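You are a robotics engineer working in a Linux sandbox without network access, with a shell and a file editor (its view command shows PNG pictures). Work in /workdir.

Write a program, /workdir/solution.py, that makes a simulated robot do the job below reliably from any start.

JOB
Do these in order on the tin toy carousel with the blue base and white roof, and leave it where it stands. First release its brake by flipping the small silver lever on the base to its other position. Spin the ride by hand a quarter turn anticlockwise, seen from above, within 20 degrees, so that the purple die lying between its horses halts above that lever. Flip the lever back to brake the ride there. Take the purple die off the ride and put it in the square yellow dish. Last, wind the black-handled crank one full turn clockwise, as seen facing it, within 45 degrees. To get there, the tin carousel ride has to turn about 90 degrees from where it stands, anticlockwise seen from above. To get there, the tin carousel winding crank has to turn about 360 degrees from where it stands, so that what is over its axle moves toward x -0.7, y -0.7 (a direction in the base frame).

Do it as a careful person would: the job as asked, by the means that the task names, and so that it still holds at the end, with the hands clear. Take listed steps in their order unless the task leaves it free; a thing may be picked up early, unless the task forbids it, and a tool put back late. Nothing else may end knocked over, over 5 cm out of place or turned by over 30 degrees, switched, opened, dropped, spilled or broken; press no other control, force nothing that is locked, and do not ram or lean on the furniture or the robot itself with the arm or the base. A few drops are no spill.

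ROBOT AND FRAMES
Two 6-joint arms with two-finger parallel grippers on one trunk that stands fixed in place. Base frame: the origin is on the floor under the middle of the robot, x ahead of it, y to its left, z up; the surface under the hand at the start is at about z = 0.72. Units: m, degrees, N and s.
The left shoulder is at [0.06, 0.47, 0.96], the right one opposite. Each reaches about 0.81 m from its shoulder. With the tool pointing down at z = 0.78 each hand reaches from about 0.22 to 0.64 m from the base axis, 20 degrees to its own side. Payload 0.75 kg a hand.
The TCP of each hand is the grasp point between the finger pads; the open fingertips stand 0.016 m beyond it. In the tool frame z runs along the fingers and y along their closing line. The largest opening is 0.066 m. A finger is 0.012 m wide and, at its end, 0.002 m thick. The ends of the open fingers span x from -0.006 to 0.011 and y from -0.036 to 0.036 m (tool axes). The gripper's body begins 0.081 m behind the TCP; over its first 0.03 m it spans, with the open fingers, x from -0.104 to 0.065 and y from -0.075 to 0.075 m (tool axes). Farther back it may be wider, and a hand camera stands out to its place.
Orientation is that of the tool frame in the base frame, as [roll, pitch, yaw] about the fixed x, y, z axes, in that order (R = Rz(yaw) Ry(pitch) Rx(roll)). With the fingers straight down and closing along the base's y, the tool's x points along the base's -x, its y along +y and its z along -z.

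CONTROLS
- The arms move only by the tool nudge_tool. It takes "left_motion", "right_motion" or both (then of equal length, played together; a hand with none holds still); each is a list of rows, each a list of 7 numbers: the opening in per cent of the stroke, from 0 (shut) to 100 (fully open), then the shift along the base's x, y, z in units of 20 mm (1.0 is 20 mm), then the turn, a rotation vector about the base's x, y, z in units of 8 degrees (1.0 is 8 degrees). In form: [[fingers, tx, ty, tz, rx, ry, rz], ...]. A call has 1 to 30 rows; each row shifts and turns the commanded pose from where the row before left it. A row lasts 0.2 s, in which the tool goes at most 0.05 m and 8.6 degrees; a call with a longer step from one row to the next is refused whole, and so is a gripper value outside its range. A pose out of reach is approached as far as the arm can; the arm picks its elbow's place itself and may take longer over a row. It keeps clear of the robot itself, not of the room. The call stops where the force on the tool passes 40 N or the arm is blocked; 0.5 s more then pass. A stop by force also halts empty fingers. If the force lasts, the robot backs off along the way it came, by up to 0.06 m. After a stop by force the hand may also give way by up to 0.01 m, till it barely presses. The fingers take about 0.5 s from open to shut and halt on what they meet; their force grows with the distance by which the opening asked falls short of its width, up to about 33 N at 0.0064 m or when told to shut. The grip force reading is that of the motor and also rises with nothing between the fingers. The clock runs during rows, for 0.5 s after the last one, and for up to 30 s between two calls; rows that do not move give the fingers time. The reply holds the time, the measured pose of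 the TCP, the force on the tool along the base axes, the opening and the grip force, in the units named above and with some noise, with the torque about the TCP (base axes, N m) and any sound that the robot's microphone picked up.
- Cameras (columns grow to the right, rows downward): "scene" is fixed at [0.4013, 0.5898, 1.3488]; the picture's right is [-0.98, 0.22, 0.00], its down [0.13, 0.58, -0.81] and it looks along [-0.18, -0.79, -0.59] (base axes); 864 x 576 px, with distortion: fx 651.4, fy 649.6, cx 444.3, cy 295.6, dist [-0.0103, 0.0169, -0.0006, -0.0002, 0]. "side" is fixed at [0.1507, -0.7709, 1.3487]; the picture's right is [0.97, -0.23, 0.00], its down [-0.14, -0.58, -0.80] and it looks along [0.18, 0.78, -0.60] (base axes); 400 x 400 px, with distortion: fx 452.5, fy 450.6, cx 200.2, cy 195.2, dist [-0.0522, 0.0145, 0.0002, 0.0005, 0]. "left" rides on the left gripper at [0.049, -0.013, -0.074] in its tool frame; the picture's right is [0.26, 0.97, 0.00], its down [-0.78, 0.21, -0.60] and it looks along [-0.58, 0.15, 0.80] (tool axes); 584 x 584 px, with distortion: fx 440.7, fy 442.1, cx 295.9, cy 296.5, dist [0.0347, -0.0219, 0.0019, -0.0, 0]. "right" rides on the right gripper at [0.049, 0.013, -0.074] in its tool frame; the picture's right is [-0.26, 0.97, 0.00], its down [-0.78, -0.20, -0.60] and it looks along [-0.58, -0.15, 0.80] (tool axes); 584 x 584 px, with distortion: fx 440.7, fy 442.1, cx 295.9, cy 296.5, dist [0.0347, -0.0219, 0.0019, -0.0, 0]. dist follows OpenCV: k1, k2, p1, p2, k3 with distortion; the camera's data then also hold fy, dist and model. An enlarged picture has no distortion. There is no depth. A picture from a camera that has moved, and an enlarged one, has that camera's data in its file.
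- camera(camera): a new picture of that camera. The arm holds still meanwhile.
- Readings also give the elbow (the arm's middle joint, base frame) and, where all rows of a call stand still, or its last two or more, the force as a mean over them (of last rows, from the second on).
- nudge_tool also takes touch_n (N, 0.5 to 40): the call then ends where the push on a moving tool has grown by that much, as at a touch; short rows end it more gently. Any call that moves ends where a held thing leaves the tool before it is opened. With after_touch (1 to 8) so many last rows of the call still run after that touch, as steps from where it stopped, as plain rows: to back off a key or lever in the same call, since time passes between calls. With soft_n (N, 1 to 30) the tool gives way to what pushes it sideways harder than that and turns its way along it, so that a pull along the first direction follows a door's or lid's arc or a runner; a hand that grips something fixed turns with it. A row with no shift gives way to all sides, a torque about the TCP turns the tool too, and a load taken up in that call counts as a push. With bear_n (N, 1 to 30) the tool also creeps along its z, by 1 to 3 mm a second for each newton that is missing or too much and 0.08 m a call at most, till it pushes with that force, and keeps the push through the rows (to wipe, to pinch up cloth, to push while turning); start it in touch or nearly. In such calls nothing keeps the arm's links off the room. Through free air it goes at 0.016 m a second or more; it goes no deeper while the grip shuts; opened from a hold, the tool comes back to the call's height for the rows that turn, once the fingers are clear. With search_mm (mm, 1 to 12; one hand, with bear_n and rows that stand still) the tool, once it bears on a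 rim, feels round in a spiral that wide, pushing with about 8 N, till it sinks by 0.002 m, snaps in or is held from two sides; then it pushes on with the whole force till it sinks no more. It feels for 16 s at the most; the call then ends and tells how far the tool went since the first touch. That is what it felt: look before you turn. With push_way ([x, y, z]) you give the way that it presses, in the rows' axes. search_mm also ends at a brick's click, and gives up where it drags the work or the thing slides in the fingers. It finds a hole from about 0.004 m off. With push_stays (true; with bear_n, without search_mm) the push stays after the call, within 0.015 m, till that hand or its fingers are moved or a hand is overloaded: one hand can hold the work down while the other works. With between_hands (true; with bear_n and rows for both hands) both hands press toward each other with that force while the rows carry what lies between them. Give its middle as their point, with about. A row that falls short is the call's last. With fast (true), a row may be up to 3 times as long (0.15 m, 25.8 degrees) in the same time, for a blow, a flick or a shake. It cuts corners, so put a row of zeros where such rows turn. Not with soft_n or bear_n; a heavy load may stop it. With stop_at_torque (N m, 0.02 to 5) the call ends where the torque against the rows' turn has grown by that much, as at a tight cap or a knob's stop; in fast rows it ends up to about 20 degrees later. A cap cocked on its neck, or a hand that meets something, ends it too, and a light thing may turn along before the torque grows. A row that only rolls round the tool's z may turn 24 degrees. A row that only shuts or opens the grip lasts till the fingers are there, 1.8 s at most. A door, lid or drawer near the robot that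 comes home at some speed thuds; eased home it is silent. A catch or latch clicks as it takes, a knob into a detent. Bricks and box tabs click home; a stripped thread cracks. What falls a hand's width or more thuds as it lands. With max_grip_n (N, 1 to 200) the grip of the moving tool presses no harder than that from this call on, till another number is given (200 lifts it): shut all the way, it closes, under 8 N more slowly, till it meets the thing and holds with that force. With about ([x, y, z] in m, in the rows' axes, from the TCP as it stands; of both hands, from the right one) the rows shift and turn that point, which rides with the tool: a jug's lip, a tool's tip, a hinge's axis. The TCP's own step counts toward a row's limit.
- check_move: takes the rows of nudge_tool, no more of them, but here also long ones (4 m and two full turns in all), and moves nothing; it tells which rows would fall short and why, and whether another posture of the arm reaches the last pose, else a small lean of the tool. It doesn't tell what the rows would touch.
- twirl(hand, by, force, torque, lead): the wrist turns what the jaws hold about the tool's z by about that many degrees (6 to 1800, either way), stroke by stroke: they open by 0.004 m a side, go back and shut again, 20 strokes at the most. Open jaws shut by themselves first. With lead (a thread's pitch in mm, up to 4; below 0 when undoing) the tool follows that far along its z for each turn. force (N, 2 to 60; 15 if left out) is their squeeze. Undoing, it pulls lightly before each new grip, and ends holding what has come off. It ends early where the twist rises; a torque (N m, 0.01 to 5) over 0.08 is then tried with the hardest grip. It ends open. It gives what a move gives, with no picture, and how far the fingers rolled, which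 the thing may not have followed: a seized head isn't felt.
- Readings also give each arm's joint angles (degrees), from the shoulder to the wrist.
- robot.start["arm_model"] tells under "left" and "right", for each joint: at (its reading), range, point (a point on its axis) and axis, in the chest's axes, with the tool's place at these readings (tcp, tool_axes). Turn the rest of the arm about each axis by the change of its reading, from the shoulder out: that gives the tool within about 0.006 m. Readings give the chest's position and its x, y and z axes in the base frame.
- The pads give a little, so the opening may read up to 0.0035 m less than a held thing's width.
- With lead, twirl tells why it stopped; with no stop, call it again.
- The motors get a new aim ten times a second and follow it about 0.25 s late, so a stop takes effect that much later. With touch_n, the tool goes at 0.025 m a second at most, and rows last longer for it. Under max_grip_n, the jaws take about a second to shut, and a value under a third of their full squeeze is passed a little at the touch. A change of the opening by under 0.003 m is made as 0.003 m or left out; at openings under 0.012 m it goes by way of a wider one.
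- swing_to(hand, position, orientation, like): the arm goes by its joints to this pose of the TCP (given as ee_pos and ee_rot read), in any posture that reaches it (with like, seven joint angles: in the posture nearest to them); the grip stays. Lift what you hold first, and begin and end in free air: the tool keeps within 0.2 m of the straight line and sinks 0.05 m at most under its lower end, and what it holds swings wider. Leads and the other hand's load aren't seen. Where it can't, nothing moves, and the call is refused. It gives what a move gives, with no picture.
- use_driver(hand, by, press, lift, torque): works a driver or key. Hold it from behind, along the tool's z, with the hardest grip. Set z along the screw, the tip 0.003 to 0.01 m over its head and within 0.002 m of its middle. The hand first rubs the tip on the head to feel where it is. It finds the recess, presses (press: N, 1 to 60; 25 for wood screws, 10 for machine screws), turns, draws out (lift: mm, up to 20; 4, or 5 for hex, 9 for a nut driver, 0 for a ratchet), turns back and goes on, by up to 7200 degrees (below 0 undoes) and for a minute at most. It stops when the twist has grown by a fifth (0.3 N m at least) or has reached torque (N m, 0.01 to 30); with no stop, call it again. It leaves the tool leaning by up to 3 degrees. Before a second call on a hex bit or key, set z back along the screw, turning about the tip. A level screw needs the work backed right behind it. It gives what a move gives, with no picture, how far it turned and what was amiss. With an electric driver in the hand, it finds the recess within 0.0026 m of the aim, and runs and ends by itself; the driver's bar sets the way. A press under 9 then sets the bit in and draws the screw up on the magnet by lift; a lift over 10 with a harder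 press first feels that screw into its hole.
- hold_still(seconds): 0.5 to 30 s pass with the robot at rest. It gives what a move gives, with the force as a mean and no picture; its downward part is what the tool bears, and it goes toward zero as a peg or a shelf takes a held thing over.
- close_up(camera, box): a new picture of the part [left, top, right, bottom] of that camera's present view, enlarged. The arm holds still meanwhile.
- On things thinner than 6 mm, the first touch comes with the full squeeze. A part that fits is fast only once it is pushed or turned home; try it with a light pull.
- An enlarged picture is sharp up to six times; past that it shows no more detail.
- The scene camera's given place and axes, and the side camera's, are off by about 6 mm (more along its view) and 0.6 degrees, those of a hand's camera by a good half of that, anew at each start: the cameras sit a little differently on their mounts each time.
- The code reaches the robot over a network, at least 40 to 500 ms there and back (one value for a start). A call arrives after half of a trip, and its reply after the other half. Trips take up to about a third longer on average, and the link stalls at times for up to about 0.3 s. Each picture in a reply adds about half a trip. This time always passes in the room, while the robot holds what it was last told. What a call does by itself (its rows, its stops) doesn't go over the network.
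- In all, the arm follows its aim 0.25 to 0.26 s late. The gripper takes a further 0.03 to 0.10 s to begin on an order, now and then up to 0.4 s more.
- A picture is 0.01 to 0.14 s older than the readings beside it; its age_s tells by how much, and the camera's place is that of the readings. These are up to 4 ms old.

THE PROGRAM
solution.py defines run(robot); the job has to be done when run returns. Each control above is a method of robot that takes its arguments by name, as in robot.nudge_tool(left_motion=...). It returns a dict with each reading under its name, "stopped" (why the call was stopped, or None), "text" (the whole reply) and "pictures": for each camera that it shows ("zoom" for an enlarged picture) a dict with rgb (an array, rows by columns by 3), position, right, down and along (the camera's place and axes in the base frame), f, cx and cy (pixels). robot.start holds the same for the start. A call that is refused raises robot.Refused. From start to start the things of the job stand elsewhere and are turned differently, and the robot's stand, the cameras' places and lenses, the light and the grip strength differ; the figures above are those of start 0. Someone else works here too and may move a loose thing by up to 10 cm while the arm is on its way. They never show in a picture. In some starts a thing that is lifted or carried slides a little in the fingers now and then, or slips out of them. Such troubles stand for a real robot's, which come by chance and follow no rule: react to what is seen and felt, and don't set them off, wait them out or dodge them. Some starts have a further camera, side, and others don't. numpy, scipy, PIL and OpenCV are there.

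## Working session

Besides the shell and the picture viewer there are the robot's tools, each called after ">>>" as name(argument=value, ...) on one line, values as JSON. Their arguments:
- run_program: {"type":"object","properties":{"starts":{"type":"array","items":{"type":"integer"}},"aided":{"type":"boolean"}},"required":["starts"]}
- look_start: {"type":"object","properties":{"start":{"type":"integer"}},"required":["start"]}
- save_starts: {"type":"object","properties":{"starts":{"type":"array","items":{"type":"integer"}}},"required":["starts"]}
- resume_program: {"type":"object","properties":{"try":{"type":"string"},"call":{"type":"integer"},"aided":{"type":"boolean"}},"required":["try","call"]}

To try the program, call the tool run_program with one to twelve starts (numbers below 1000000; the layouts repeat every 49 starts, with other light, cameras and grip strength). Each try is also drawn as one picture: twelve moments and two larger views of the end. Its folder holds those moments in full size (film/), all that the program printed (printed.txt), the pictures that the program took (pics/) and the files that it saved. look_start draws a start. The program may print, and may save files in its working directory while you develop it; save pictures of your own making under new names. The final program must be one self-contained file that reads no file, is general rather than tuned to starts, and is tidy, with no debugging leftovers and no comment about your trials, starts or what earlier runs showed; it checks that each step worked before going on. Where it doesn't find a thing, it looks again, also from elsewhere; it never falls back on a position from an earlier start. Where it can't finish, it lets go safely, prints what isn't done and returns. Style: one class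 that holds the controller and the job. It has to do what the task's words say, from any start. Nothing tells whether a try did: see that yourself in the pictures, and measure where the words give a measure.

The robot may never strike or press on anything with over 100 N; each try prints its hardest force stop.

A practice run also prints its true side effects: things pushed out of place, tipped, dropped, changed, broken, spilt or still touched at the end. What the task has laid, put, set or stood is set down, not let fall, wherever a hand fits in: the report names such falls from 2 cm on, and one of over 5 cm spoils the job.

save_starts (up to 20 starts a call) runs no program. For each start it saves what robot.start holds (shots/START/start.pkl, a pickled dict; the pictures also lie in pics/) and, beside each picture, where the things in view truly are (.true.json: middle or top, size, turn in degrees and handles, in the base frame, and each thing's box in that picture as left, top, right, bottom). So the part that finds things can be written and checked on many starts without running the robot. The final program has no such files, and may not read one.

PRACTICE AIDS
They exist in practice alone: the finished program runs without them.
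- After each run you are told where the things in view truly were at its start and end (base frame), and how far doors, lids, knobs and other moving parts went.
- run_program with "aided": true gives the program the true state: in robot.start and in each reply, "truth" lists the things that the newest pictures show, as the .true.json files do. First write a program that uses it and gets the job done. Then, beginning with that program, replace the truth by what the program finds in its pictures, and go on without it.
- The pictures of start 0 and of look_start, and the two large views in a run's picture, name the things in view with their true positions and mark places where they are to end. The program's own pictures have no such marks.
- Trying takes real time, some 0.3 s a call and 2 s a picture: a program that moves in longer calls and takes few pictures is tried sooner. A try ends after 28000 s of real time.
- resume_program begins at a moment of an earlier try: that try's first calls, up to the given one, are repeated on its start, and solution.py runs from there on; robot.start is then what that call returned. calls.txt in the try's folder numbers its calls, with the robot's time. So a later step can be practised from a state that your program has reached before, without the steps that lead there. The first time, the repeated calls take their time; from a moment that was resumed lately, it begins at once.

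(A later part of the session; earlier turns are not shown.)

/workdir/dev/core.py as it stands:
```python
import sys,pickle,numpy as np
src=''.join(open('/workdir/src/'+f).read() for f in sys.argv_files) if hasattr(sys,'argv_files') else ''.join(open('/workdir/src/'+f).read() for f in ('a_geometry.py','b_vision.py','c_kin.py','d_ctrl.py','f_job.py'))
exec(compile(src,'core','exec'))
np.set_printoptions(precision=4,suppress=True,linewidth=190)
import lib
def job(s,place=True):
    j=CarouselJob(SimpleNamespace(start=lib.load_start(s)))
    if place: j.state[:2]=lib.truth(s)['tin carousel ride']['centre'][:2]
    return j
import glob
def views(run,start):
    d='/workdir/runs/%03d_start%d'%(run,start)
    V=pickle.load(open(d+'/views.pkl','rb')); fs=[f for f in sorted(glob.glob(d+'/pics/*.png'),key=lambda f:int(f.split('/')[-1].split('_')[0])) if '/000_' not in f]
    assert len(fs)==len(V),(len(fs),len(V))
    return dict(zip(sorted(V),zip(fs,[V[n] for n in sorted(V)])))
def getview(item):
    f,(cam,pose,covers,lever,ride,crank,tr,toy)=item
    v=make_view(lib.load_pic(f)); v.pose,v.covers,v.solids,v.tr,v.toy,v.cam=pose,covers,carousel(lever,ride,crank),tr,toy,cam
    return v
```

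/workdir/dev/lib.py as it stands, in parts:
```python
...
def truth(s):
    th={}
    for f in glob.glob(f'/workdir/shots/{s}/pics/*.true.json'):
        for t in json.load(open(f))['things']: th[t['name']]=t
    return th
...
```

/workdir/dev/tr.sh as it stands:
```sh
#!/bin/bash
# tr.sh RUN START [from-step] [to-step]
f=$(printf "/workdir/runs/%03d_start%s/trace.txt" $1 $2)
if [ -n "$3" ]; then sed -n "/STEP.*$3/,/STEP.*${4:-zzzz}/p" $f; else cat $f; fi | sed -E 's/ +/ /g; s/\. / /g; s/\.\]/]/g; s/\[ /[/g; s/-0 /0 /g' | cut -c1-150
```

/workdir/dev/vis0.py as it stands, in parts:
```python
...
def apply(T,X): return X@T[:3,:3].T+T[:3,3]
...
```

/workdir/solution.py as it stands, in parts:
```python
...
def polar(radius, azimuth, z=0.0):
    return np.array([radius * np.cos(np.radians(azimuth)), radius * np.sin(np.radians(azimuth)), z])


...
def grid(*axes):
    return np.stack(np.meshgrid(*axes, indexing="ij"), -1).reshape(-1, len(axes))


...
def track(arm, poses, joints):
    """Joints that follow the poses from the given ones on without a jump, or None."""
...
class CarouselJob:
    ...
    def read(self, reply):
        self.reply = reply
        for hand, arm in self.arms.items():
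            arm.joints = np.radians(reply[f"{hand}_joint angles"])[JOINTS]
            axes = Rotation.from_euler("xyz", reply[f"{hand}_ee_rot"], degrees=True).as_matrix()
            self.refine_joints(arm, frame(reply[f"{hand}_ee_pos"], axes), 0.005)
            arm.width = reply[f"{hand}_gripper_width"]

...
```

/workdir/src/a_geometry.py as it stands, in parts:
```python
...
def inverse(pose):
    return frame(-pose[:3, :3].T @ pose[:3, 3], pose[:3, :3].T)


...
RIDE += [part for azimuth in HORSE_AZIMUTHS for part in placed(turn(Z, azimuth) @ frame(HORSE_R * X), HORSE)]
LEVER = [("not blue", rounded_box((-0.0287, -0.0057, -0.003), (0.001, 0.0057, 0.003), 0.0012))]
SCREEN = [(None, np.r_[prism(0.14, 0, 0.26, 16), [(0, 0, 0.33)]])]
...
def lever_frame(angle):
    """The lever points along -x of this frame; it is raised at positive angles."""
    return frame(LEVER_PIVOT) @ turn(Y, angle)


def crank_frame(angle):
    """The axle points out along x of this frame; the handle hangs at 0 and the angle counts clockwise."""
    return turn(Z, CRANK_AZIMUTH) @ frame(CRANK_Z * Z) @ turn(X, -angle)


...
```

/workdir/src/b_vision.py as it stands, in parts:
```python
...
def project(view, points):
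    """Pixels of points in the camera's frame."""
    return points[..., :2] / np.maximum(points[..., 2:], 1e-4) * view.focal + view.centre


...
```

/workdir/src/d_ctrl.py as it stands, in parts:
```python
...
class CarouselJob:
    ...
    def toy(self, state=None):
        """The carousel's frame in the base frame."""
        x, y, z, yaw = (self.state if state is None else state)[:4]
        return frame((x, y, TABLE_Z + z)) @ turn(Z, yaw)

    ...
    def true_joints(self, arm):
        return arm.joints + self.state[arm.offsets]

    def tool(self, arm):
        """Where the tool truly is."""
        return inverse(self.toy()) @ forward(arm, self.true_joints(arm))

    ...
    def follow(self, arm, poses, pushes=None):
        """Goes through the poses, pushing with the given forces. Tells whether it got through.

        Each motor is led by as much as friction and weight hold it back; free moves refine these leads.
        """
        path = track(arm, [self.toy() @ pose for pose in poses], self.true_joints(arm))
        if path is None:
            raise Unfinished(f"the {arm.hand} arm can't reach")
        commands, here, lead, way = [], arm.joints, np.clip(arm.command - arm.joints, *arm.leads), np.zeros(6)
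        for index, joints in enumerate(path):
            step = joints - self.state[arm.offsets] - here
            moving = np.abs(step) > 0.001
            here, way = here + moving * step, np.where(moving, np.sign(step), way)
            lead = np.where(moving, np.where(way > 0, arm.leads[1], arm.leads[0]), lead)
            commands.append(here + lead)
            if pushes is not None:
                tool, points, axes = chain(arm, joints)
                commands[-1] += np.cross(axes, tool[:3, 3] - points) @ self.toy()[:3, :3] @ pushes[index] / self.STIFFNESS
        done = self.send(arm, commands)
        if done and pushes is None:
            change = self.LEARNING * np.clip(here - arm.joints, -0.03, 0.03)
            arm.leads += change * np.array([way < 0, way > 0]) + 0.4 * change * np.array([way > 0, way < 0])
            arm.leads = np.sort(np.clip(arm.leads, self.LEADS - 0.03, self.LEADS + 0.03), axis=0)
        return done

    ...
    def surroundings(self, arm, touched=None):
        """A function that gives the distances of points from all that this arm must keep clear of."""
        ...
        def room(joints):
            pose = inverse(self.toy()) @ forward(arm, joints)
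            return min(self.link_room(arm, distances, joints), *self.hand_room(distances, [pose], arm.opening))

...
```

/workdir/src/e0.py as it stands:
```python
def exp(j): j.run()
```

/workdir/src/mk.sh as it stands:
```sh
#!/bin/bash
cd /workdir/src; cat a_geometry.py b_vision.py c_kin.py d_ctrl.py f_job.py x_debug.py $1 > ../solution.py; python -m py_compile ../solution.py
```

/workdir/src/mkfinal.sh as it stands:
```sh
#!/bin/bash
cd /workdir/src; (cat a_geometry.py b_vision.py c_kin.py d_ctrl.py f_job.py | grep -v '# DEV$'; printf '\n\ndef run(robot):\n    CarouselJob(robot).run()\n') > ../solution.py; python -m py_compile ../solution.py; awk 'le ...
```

```bash
cd /workdir/src; ./mkfinal.sh; awk 'length>120' ../solution.py; python - <<'EOF'
import ast,re,collections
s=open('/workdir/solution.py').read(); t=ast.parse(s)
words=collections.Counter(re.findall(r'[A-Za-z_]\w*',s))
names=set()
for n in ast.walk(t):
    if isinstance(n,(ast.FunctionDef,ast.ClassDef)): names.add(n.name)
    if isinstance(n,ast.Name) and isinstance(n.ctx,ast.Store): names.add(n.id)
    if isinstance(n,ast.Attribute) and isinstance(n.ctx,ast.Store): names.add(n.attr)
    if isinstance(n,ast.alias): names.add(n.asname or n.name)
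print([n for n in names if words[n]<2])
for f in ast.walk(t):
    if isinstance(f,ast.FunctionDef):
        st={n.id for n in ast.walk(f) if isinstance(n,ast.Name) and isinstance(n.ctx,ast.Store)}|{a.arg for a in f.args.args}
        ld={n.id for n in ast.walk(f) if isinstance(n,ast.Name) and isinstance(n.ctx,ast.Load)}
        if st-ld-{'_','self'}: print(f.name,st-ld)
EOF
```

```text
../solution.py: 631: 122
../solution.py: 717: 127
../solution.py: 770: 122
../solution.py: 800: 121
../solution.py: 959: 121
1504 ../solution.py
                commands[-1] += np.cross(axes, tool[:3, 3] - points) @ self.toy()[:3, :3] @ pushes[index] / self.STIFFNESS
            return all(room(joints) >= min([wanted] + [gap - 0.003 + wanted * np.abs(joints - end).max() for end, gap in ends])
        path, distances = track(arm, [self.toy() @ pose for pose in poses], self.true_joints(arm)), self.surroundings(arm)
        """Brings the hand's camera to look at a point, with the marks in sight if it can. Tells whether it got there."""
        marks += [polar(0.1, azimuth, z) for azimuth in (120, 180, 240) for z in (0.11, 0.17)] + [polar(0.12, 180, 0.25)]
['__init__']
```

```bash
cd /workdir/src; python - <<'EOF'
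s=open('d_ctrl.py').read()
def rep(a,b):
    global s
    assert s.count(a)==1,a
    s=s.replace(a,b)
rep('''                commands[-1] += np.cross(axes, tool[:3, 3] - points) @ self.toy()[:3, :3] @ pushes[index] / self.STIFFNESS
''','''                torques = np.cross(axes, tool[:3, 3] - points) @ self.toy()[:3, :3] @ pushes[index]
                commands[-1] += torques / self.STIFFNESS
''')
rep('''            return all(room(joints) >= min([wanted] + [gap - 0.003 + wanted * np.abs(joints - end).max() for end, gap in ends])
                       for joints in np.linspace(first, second, int(np.abs(second - first).max() / 0.08) + 3)[1:-1])
''','''            """Near a tight start or goal, less room has to do."""
            for joints in np.linspace(first, second, int(np.abs(second - first).max() / 0.08) + 3)[1:-1]:
                if room(joints) < min(wanted, *(gap - 0.003 + wanted * np.abs(joints - end).max() for end, gap in ends)):
                    return False
            return True
''')
rep('''                if room(joints) < min(wanted, *(gap - 0.003 + wanted * np.abs(joints - end).max() for end, gap in ends)):
''','''                eased = [gap - 0.003 + wanted * np.abs(joints - end).max() for end, gap in ends]
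                if room(joints) < min(wanted, *eased):
''')
rep('''        path, distances = track(arm, [self.toy() @ pose for pose in poses], self.true_joints(arm)), self.surroundings(arm)
        if path is None or np.min([path - arm.limits[:, 0], arm.limits[:, 1] - path]) < 0.1:
            return False
''','''        path = track(arm, [self.toy() @ pose for pose in poses], self.true_joints(arm))
        if path is None or np.min([path - arm.limits[:, 0], arm.limits[:, 1] - path]) < 0.1:
            return False
        distances = self.surroundings(arm)
''')
rep('''"""Brings the hand's camera to look at a point, with the marks in sight if it can. Tells whether it got there."""''','''"""Points the hand's camera at the target, with the marks in sight if it can. Tells whether it got there."""''')
rep('''        marks += [polar(0.1, azimuth, z) for azimuth in (120, 180, 240) for z in (0.11, 0.17)] + [polar(0.12, 180, 0.25)]
''','''        marks += [polar(0.1, *place) for place in grid((120, 180, 240), (0.11, 0.17))] + [polar(0.12, 180, 0.25)]
''')
open('d_ctrl.py','w').write(s)
EOF
./mkfinal.sh; cp ../solution.py ../bak/final_v1.py; ./mk.sh e0.py; cd ../dev; python - <<'EOF'
import lib,numpy as np
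for s in range(39):
    t=lib.truth(s); c=np.array(t['tin carousel ride']['centre'][:2]); d=t.get('game die'); p=t.get('finished badge dish')
    print(s,c,None if d is None else int(1e3*np.hypot(*(np.array(d['centre'][:2])-c))),None if p is None else np.round(np.array(p['centre'][:2]),2),end=' | ')
EOF
```

```text
1510 ../solution.py
0 [0.52 0.  ] 49 [ 0.43 -0.32] | 1 [ 0.52 -0.05] 63 [ 0.46 -0.35] | 2 [0.52 0.  ] 38 [ 0.44 -0.36] | 3 [0.52 0.  ] 102 [ 0.51 -0.35] | 4 [0.57 0.  ] 54 [ 0.44 -0.4 ] | 5 [0.57 0.1 ] 55 [ 0.46 -0.27] | 6 [ 0.52 -0.05] 37 [ 0.55 -0.4 ] | 7 [ 0.52 -0.05] 72 [ 0.46 -0.35] | 8 [ 0.52 -0.1 ] 65 [ 0.44 -0.44] | 9 [0.52 0.05] 65 [ 0.41 -0.31] | 10 [ 0.57 -0.05] 67 [ 0.42 -0.43] | 11 [0.57 0.  ] 84 [ 0.53 -0.36] | 12 [0.52 0.  ] 94 [ 0.43 -0.4 ] | 13 [ 0.52 -0.1 ] 76 [ 0.55 -0.47] | 14 [0.52 0.  ] 49 [ 0.46 -0.38] | 15 [ 0.52 -0.1 ] 61 [ 0.5  -0.48] | 16 [0.52 0.05] 102 [ 0.38 -0.31] | 17 [0.52 0.05] 26 [ 0.39 -0.34] | 18 [ 0.52 -0.05] 76 [ 0.44 -0.42] | 19 [ 0.47 -0.05] 39 [ 0.43 -0.38] | 20 [0.57 0.  ] 44 [ 0.4  -0.35] | 21 [ 0.52 -0.05] 57 [ 0.44 -0.42] | 22 [0.52 0.05] 51 [ 0.5  -0.31] | 23 [ 0.52 -0.05] 74 [ 0.4  -0.38] | 24 [0.57 0.  ] 44 [ 0.39 -0.36] | 25 [ 0.52 -0.1 ] 88 [ 0.53 -0.42] | 26 [ 0.57 -0.05] 38 [ 0.41 -0.36] | 27 [ 0.52 -0.05] 44 [ 0.5  -0.44] | 28 [0.52 0.  ] 49 [ 0.34 -0.33] | 29 [ 0.57 -0.1 ] 104 [ 0.54 -0.46] | 30 [ 0.52 -0.05] 32 [ 0.47 -0.42] | 31 [0.57 0.  ] 49 [ 0.41 -0.26] | 32 [ 0.47 -0.05] 74 [ 0.34 -0.43] | 33 [ 0.52 -0.1 ] 96 [ 0.54 -0.45] | 34 [ 0.52 -0.05] 68 [ 0.44 -0.44] | 35 [ 0.52 -0.05] 62 [ 0.34 -0.34] | 36 [ 0.52 -0.05] 64 [ 0.37 -0.35] | 37 [0.52 0.05] 34 [ 0.55 -0.29] | 38 [0.52 0.  ] 95 [ 0.48 -0.31] | 
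```

```bash
cd /workdir/runs; python - <<'EOF'
import glob
S=[(int(d[:3]),int(d.split('start')[1])) for d in glob.glob('0*_start*')]
done={s%49 for r,s in S if 27<=r<=31}
print(sorted(set(range(39))-done)); print(sorted({s for r,s in S}))
EOF
```

```text
[14, 27, 34, 36, 38]
[0, 2, 4, 5, 11, 14, 17, 18, 19, 30, 37, 52, 54, 57, 59, 65, 73, 78, 81, 98, 99, 100, 102, 104, 105, 107, 109, 110, 111, 113, 116, 119, 120, 121, 123, 126, 129, 152, 164, 166, 167, 173, 180, 182, 184]
```

>>> run_program(starts=[210,223,230,232,234,201,213,233])

```text
start 210: the program ran to its end; ended at 422 s after 265 calls; force stops 0; side effects: none; picture: runs/038_start210/film.png
truly, at the start (base frame, m): tin carousel brake lever middle [0.38, 0.001, 0.763], turned to -0.0 degrees (shut 0.0, open 50.0); tin carousel ride middle [0.52, 0.0, 0.95], turned to 0.0 degrees (shut 0.0, open 360.0); game die middle [0.536, 0.047, 0.843], turned -150.0 degrees; finished badge dish middle [0.464, -0.383, 0.732], turned -122.0 degrees; tin carousel winding crank middle [0.404, 0.116, 0.744], turned to -0.0 degrees (shut 0.0, open 360.0); tin carousel middle [0.52, 0.0, 0.773], turned -135.0 degrees
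truly, at the end (base frame, m): tin carousel brake lever middle [0.379, 0.001, 0.763], turned to -0.0 degrees (shut 0.0, open 50.0); tin carousel ride middle [0.519, 0.001, 0.95], turned to 90.7 degrees (shut 0.0, open 360.0); game die middle [0.455, -0.376, 0.733], turned -109.0 degrees; finished badge dish middle [0.465, -0.383, 0.732], turned -122.0 degrees; tin carousel winding crank middle [0.402, 0.115, 0.744], turned to 359.5 degrees (shut 0.0, open 360.0); toy truck middle [0.33, -0.56, 0.733], turned -140.0 degrees
truly, parts that move: tin carousel brake lever turns from 0 (shut) to 50 (open) degrees: -0 at the start, -0 to 50 on the way, -0 at the end; tin carousel ride turns from 0 (shut) to 360 (open) degrees: 0 at the start, -1.8 to 91.1 on the way, 90.7 at the end; tin carousel winding crank turns from 0 (shut) to 360 (open) degrees: -0 at the start, -0 to 359.5 on the way, 359.5 at the end
The job is done.
cpu 44

start 223: the program ran to its end; ended at 468 s after 253 calls; force stops 0; side effects: none; picture: runs/038_start223/film.png
truly, at the start (base frame, m): tin carousel brake lever middle [0.38, -0.049, 0.763], turned to -0.0 degrees (shut 0.0, open 50.0); tin carousel ride middle [0.52, -0.05, 0.95], turned to 0.0 degrees (shut 0.0, open 360.0); game die middle [0.53, -0.007, 0.843], turned 93.0 degrees; finished badge dish middle [0.503, -0.439, 0.732], turned -94.0 degrees; tin carousel winding crank middle [0.404, 0.066, 0.744], turned to -0.0 degrees (shut 0.0, open 360.0); tin carousel middle [0.52, -0.05, 0.773], turned -135.0 degrees
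truly, at the end (base frame, m): tin carousel brake lever middle [0.38, -0.049, 0.763], turned to -0.0 degrees (shut 0.0, open 50.0); tin carousel ride middle [0.52, -0.05, 0.95], turned to 88.7 degrees (shut 0.0, open 360.0); game die middle [0.501, -0.434, 0.733], turned 139.0 degrees; finished badge dish middle [0.503, -0.439, 0.732], turned -94.0 degrees; tin carousel winding crank middle [0.402, 0.064, 0.744], turned to 355.7 degrees (shut 0.0, open 360.0); toy truck middle [0.33, -0.61, 0.733], turned -140.0 degrees
truly, parts that move: tin carousel brake lever turns from 0 (shut) to 50 (open) degrees: -0 at the start, -0 to 50 on the way, -0 at the end; tin carousel ride turns from 0 (shut) to 360 (open) degrees: 0 at the start, -1.3 to 88.7 on the way, 88.7 at the end; tin carousel winding crank turns from 0 (shut) to 360 (open) degrees: -0 at the start, -0 to 355.7 on the way, 355.7 at the end
The job is done.
cpu 44

start 230: the program ran to its end; ended at 426 s after 264 calls; force stops 0; side effects: none; picture: runs/038_start230/film.png
truly, at the start (base frame, m): tin carousel brake lever middle [0.38, -0.049, 0.763], turned to -0.0 degrees (shut 0.0, open 50.0); tin carousel ride middle [0.52, -0.05, 0.95], turned to 0.0 degrees (shut 0.0, open 360.0); game die middle [0.509, 0.018, 0.843], turned -134.0 degrees; finished badge dish middle [0.438, -0.435, 0.732], turned 15.0 degrees; tin carousel winding crank middle [0.404, 0.066, 0.744], turned to -0.0 degrees (shut 0.0, open 360.0); tin carousel middle [0.52, -0.05, 0.773], turned -135.0 degrees
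truly, at the end (base frame, m): tin carousel brake lever middle [0.38, -0.049, 0.763], turned to -0.0 degrees (shut 0.0, open 50.0); tin carousel ride middle [0.52, -0.05, 0.95], turned to 86.4 degrees (shut 0.0, open 360.0); game die middle [0.433, -0.427, 0.733], turned -16.0 degrees; finished badge dish middle [0.438, -0.435, 0.732], turned 15.0 degrees; tin carousel winding crank middle [0.404, 0.065, 0.744], turned to 360.2 degrees (shut 0.0, open 360.0); toy truck middle [0.33, -0.61, 0.733], turned -140.0 degrees
truly, parts that move: tin carousel brake lever turns from 0 (shut) to 50 (open) degrees: -0 at the start, -0 to 50 on the way, -0 at the end; tin carousel ride turns from 0 (shut) to 360 (open) degrees: 0 at the start, -0.6 to 86.4 on the way, 86.4 at the end; tin carousel winding crank turns from 0 (shut) to 360 (open) degrees: -0 at the start, -0 to 360.2 on the way, 360.2 at the end
The job is done.
cpu 44

start 232: the program ran to its end; ended at 457 s after 293 calls; force stops 0; side effects: none; picture: runs/038_start232/film.png
truly, at the start (base frame, m): tin carousel brake lever middle [0.38, -0.049, 0.763], turned to -0.0 degrees (shut 0.0, open 50.0); tin carousel ride middle [0.52, -0.05, 0.95], turned to 0.0 degrees (shut 0.0, open 360.0); game die middle [0.537, 0.012, 0.843], turned -99.0 degrees; finished badge dish middle [0.374, -0.354, 0.732], turned 45.0 degrees; tin carousel winding crank middle [0.404, 0.066, 0.744], turned to -0.0 degrees (shut 0.0, open 360.0); tin carousel middle [0.52, -0.05, 0.773], turned -135.0 degrees
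truly, at the end (base frame, m): tin carousel brake lever middle [0.38, -0.049, 0.763], turned to -0.0 degrees (shut 0.0, open 50.0); tin carousel ride middle [0.52, -0.05, 0.95], turned to 88.2 degrees (shut 0.0, open 360.0); game die middle [0.379, -0.341, 0.733], turned 0.0 degrees; finished badge dish middle [0.379, -0.353, 0.732], turned 45.0 degrees; tin carousel winding crank middle [0.403, 0.065, 0.744], turned to 358.5 degrees (shut 0.0, open 360.0); toy truck middle [0.33, -0.61, 0.733], turned -140.0 degrees
truly, parts that move: tin carousel brake lever turns from 0 (shut) to 50 (open) degrees: -0 at the start, -0 to 50 on the way, -0 at the end; tin carousel ride turns from 0 (shut) to 360 (open) degrees: 0 at the start, -2 to 89.2 on the way, 88.2 at the end; tin carousel winding crank turns from 0 (shut) to 360 (open) degrees: -0 at the start, -1.1 to 358.5 on the way, 358.5 at the end
Setback in releasing the brake: the lever isn't to be seen
Setback in releasing the brake: the lever isn't to be seen
The job is done.
cpu 50

start 234: the program ran to its end; ended at 444 s after 269 calls; force stops 0; side effects: none; picture: runs/038_start234/film.png
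truly, at the start (base frame, m): tin carousel brake lever middle [0.38, 0.001, 0.763], turned to -0.0 degrees (shut 0.0, open 50.0); tin carousel ride middle [0.52, 0.0, 0.95], turned to -0.0 degrees (shut 0.0, open 360.0); game die middle [0.533, 0.095, 0.843], turned -41.0 degrees; finished badge dish middle [0.481, -0.314, 0.732], turned 97.0 degrees; tin carousel winding crank middle [0.404, 0.116, 0.744], turned to 0.0 degrees (shut 0.0, open 360.0); tin carousel middle [0.52, 0.0, 0.773], turned -135.0 degrees
truly, at the end (base frame, m): tin carousel brake lever middle [0.38, 0.001, 0.763], turned to -0.0 degrees (shut 0.0, open 50.0); tin carousel ride middle [0.52, 0.0, 0.95], turned to 86.7 degrees (shut 0.0, open 360.0); game die middle [0.474, -0.304, 0.733], turned -26.0 degrees; finished badge dish middle [0.481, -0.314, 0.732], turned 97.0 degrees; tin carousel winding crank middle [0.399, 0.111, 0.745], turned to 348.5 degrees (shut 0.0, open 360.0); toy truck middle [0.33, -0.56, 0.733], turned -140.0 degrees; toy robot middle [0.36, -0.72, 0.786], turned -90.0 degrees
truly, parts that move: tin carousel brake lever turns from 0 (shut) to 50 (open) degrees: -0 at the start, -0 to 50 on the way, -0 at the end; tin carousel ride turns from 0 (shut) to 360 (open) degrees: -0 at the start, -1.1 to 87.1 on the way, 86.7 at the end; tin carousel winding crank turns from 0 (shut) to 360 (open) degrees: 0 at the start, 0 to 348.5 on the way, 348.5 at the end
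The job is done.
cpu 46

start 201: the program ran to its end; ended at 525 s after 319 calls; force stops 0; side effects: none; picture: runs/038_start201/film.png
truly, at the start (base frame, m): tin carousel brake lever middle [0.43, 0.101, 0.763], turned to -0.0 degrees (shut 0.0, open 50.0); tin carousel ride middle [0.57, 0.1, 0.95], turned to 0.0 degrees (shut 0.0, open 360.0); game die middle [0.552, 0.152, 0.843], turned 170.0 degrees; finished badge dish middle [0.457, -0.269, 0.732], turned 174.0 degrees; tin carousel winding crank middle [0.454, 0.216, 0.744], turned to -0.0 degrees (shut 0.0, open 360.0); tin carousel middle [0.57, 0.1, 0.773], turned -135.0 degrees
truly, at the end (base frame, m): tin carousel brake lever middle [0.429, 0.1, 0.763], turned to -0.0 degrees (shut 0.0, open 50.0); tin carousel ride middle [0.569, 0.102, 0.95], turned to 90.5 degrees (shut 0.0, open 360.0); game die middle [0.459, -0.268, 0.733], turned -94.0 degrees; finished badge dish middle [0.457, -0.269, 0.732], turned 175.0 degrees; tin carousel winding crank middle [0.451, 0.216, 0.744], turned to 360.6 degrees (shut 0.0, open 360.0); toy truck middle [0.38, -0.46, 0.733], turned -140.0 degrees; toy robot middle [0.41, -0.62, 0.786], turned -90.0 degrees
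truly, parts that move: tin carousel brake lever turns from 0 (shut) to 50 (open) degrees: -0 at the start, -0 to 50 on the way, -0 at the end; tin carousel ride turns from 0 (shut) to 360 (open) degrees: 0 at the start, -1.9 to 91.8 on the way, 90.5 at the end; tin carousel winding crank turns from 0 (shut) to 360 (open) degrees: -0 at the start, -1.4 to 360.6 on the way, 360.6 at the end
Setback in putting the die in the dish: the die isn't where it was
The job is done.
cpu 53

start 213: the program ran to its end; ended at 471 s after 304 calls; force stops 0; side effects: none; picture: runs/038_start213/film.png
truly, at the start (base frame, m): tin carousel brake lever middle [0.38, 0.051, 0.763], turned to -0.0 degrees (shut 0.0, open 50.0); tin carousel ride middle [0.52, 0.05, 0.95], turned to 0.0 degrees (shut 0.0, open 360.0); game die middle [0.51, 0.074, 0.843], turned -145.0 degrees; finished badge dish middle [0.387, -0.341, 0.732], turned 43.0 degrees; tin carousel winding crank middle [0.404, 0.166, 0.744], turned to -0.0 degrees (shut 0.0, open 360.0); tin carousel middle [0.52, 0.05, 0.773], turned -135.0 degrees
truly, at the end (base frame, m): tin carousel brake lever middle [0.379, 0.05, 0.763], turned to -0.0 degrees (shut 0.0, open 50.0); tin carousel ride middle [0.519, 0.051, 0.95], turned to 94.1 degrees (shut 0.0, open 360.0); game die middle [0.389, -0.344, 0.733], turned -74.0 degrees; finished badge dish middle [0.387, -0.341, 0.732], turned 43.0 degrees; tin carousel winding crank middle [0.4, 0.164, 0.744], turned to 357.4 degrees (shut 0.0, open 360.0); toy truck middle [0.33, -0.51, 0.733], turned -140.0 degrees; toy robot middle [0.36, -0.67, 0.786], turned -90.0 degrees; soft dusting brush middle [0.48, -0.57, 0.74], turned -90.0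 degrees
truly, parts that move: tin carousel brake lever turns from 0 (shut) to 50 (open) degrees: -0 at the start, -0 to 50 on the way, -0 at the end; tin carousel ride turns from 0 (shut) to 360 (open) degrees: 0 at the start, -1.7 to 95.7 on the way, 94.1 at the end; tin carousel winding crank turns from 0 (shut) to 360 (open) degrees: -0 at the start, -0.8 to 357.4 on the way, 357.4 at the end
The job is done.
cpu 53

start 233: the program ran to its end; ended at 532 s after 299 calls; force stops 0; side effects: none; picture: runs/038_start233/film.png
truly, at the start (base frame, m): tin carousel brake lever middle [0.38, 0.051, 0.763], turned to -0.0 degrees (shut 0.0, open 50.0); tin carousel ride middle [0.52, 0.05, 0.95], turned to 0.0 degrees (shut 0.0, open 360.0); game die middle [0.503, 0.08, 0.843], turned -42.0 degrees; finished badge dish middle [0.548, -0.294, 0.732], turned 129.0 degrees; tin carousel winding crank middle [0.404, 0.166, 0.744], turned to -0.0 degrees (shut 0.0, open 360.0); tin carousel middle [0.52, 0.05, 0.773], turned -135.0 degrees
truly, at the end (base frame, m): tin carousel brake lever middle [0.377, 0.049, 0.763], turned to -0.0 degrees (shut 0.0, open 50.0); tin carousel ride middle [0.517, 0.052, 0.95], turned to 94.4 degrees (shut 0.0, open 360.0); game die middle [0.547, -0.295, 0.733], turned 62.0 degrees; finished badge dish middle [0.548, -0.294, 0.732], turned 129.0 degrees; tin carousel winding crank middle [0.393, 0.159, 0.745], turned to 347.2 degrees (shut 0.0, open 360.0); toy truck middle [0.33, -0.51, 0.733], turned -140.0 degrees; toy robot middle [0.36, -0.67, 0.786], turned -90.0 degrees; soft dusting brush middle [0.48, -0.57, 0.74], turned -90.0 degrees
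truly, parts that move: tin carousel brake lever turns from 0 (shut) to 50 (open) degrees: -0 at the start, -0 to 50 on the way, -0 at the end; tin carousel ride turns from 0 (shut) to 360 (open) degrees: 0 at the start, -1 to 95.8 on the way, 94.4 at the end; tin carousel winding crank turns from 0 (shut) to 360 (open) degrees: -0 at the start, -0.3 to 347.2 on the way, 347.2 at the end
Setback in finding the carousel: the crank isn't to be seen
The job is done.
cpu 49
```

```bash
cd /workdir/dev; ./tr.sh 38 232 | grep -B3 SETBACK | cut -c1-110; ./tr.sh 38 232 | grep 'parts lever' | cut -c1-32 | tr '\n' ' '; echo; ./tr.sh 38 201 | grep -B9 -A8 SETBACK | cut -c1-110; echo;  ./tr.sh 38 233 | grep -B3 -A7 SETBACK | cut -c1-110
```

```text
 plan r 27 0.0s [] merit 85.0 score 83.0 q [90 28 93 -52 67 116]
 look 50 r m 0.81 h 285 jump [0.8 4.4 2 ] 0.6 ride -0.1 crank 1 yaw -0.2 
 parts lever 25 [0.69 1 ] ride 0.47/0.34 [8.2 -2.5 -2.8 0 ]
SETBACK 50 <run_path>.Unfinished: the lever isn't to be seen
--
 plan r 27 0.0s [] merit 84.4 score 82.1 q [90 27 94 -52 67 116]
 look 62 r m 0.80 h 278 jump [0.4 0.5 0.8] 0.2 ride -0.1 crank 1 yaw -0.7 
 parts lever 25 [0.69 1 ] ride 0.47/0.34 [8.7 -2.5 -2.7 0 ]
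SETBACK 62 <run_path>.Unfinished: the lever isn't to be seen
 parts lever -25 [1 0.98] ride 0  parts lever 25 [0.69 1 ] ride 0  parts lever 25 [0.69 1 ] ride 0  parts lever 25 [0.4 1 ] ride 0.  parts lever 25 [0.34 1 ] ride 0  parts lever 25 [0.05 1 ] ride 0  parts lever -25 [1 0.94] ride 0  parts lever -25 [1 0.92] ride 0  parts lever -25 [1 1] ride 0.72  parts lever -25 [1 0.97] ride 0 
 grip 125 l F [-9 21 6] w 33.2 g 0
 plan r 88 0.0s [] merit 110.0 score 108.6 q [48 7 113 -12 46 -46]
 die 132 [-149.9 -181.6 9 ] yaw 70 sc 0.92 
 die 133 [-150.2 -181.5 9 ] yaw 69 sc 0.86 
 dish none 132
 plan r 57 0.0s [158.6123 80 13 9 23.7599 5.8452] merit 1.5 score -0.3 q [42 50 59 9 76 61]
 plan l 57 0.1s [-21.3877 50 13 9 16.528 3.4363] merit 0.7 score -6.9 q [69 49 74 -50 38 -97]
 grip 135 r F [0 2 -7] w 36.0 g 0
 die 139 [-149.2 -164.9 9 ] yaw 69 sc 0.95 
SETBACK 139 <run_path>.Unfinished: the die isn't where it was
STEP 140 putting the die in the dish
 plan r 87 0.0s [] merit 76.9 score 74.5 q [61 3 143 33 -26 124]
 die 143 [-139.9 -101.7 9 ] yaw 69 sc 0.93 
 die 144 [-140.2 -102.1 9 ] yaw 69 sc 0.96 
 dish none 143
 plan r 27 0.0s [68.8929 65 13 9 12.5713 4.4164] merit 1.4 score -0.9 q [47 38 87 17 33 147]
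 plan l 27 0.0s [-21.1071 50 13 9 16.528 3.4363] merit 0.1 score -2.4 q [64 39 96 -64 29 -84]
 grip 147 r F [3 2 -5] w 66.0 g 0

 plan l 30 0.0s [] merit 85.0 score 83.4 q [81 11 108 -45 65 49]
 look 6 l m 0.94 h 305 jump [7.5 -20.5 3.1] 1.4 ride 0.2 crank 0 yaw -1.3 
 parts Crank 0.17/-0.00 ride 0.68/0.43 [9.4 -2.5 -3 0 ]
SETBACK 6 <run_path>.Unfinished: the crank isn't to be seen
STEP 6 finding the carousel
 plan l 30 0.0s [] merit 89.2 score 88.8 q [83 23 90 -40 80 55]
 look 8 l m 0.90 h 312 jump [-1.2 0.2 -0.4] 0.3 ride 0.2 crank -1 yaw -0.9 
 parts Crank 0.73/0.00 ride 0.60/0.41 [9.4 -2 -3 0 ]
 look 9 l m 0.90 h 311 jump [-0.5 -0.5 0.1] 0.1 ride 0.2 crank -1 yaw -0.9 
 plan r 30 0.0s [] merit 94.3 score 92.3 q [92 35 94 -78 79 -16]
 look 14 r m 0.93 h 280 jump [-7.7 8.5 -2.7] 3.2 ride 0.2 crank -1 yaw -1.4 
```

```bash
cd /workdir/dev; cat > t57.py <<'EOF'
from core import *
tiles=[]
for s,n,col,pt,h in ((232,50,'not blue',(-0.14,0,0.05),45),(232,62,'not blue',(-0.14,0,0.05),45),(233,6,'brown',polar(0.17,135,0.03),70),(233,8,'brown',polar(0.17,135,0.03),70)):
    v=getview(views(38,s)[n]); p=project(v,apply(inverse(v.pose),np.array(pt)))
    M=np.float32([[170/h,0,170-p[0]*170/h],[0,170/h,170-p[1]*170/h]])
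    a=cv2.warpAffine(v.rgb[:,:,::-1],M,(340,340)); b=cv2.warpAffine(np.uint8(255*v.maps[col]),M,(340,340))[...,None].repeat(3,2).copy()
    if s==232:
        end = grid(np.linspace(-0.025, -0.017, 5), (-0.002, 0, 0.002), [0])
        for ang in (-25,25):
            px=project(v,apply(inverse(v.pose)@lever_frame(ang),end)); print(n,ang,np.mean([v.rgb[int(u[1]),int(u[0])] for u in px],0).round())
            for u in px: cv2.circle(b,tuple((M@np.r_[u,1]).astype(int).tolist()),1,(0,0,255),-1)
    else:
        px=project(v,apply(inverse(v.pose)@crank_frame(0),grid((0.16,0.17,0.18),(-0.005,0,0.005),[-0.036]))); print(n,np.mean([v.rgb[int(u[1]),int(u[0])] for u in px],0).round(),v.rgb[int(p[1])-50,int(p[0])-50])
    tiles.append(np.vstack([a,b]))
cv2.imwrite('o.png',np.hstack(tiles))
EOF
python t57.py
```

```text
50 -25 [39. 50. 51.]
50 25 [143. 138. 132.]
62 -25 [34. 45. 49.]
62 25 [125. 121. 115.]
6 [75. 60. 54.] [43 57 55]
8 [58. 50. 47.] [57 37 27]
```

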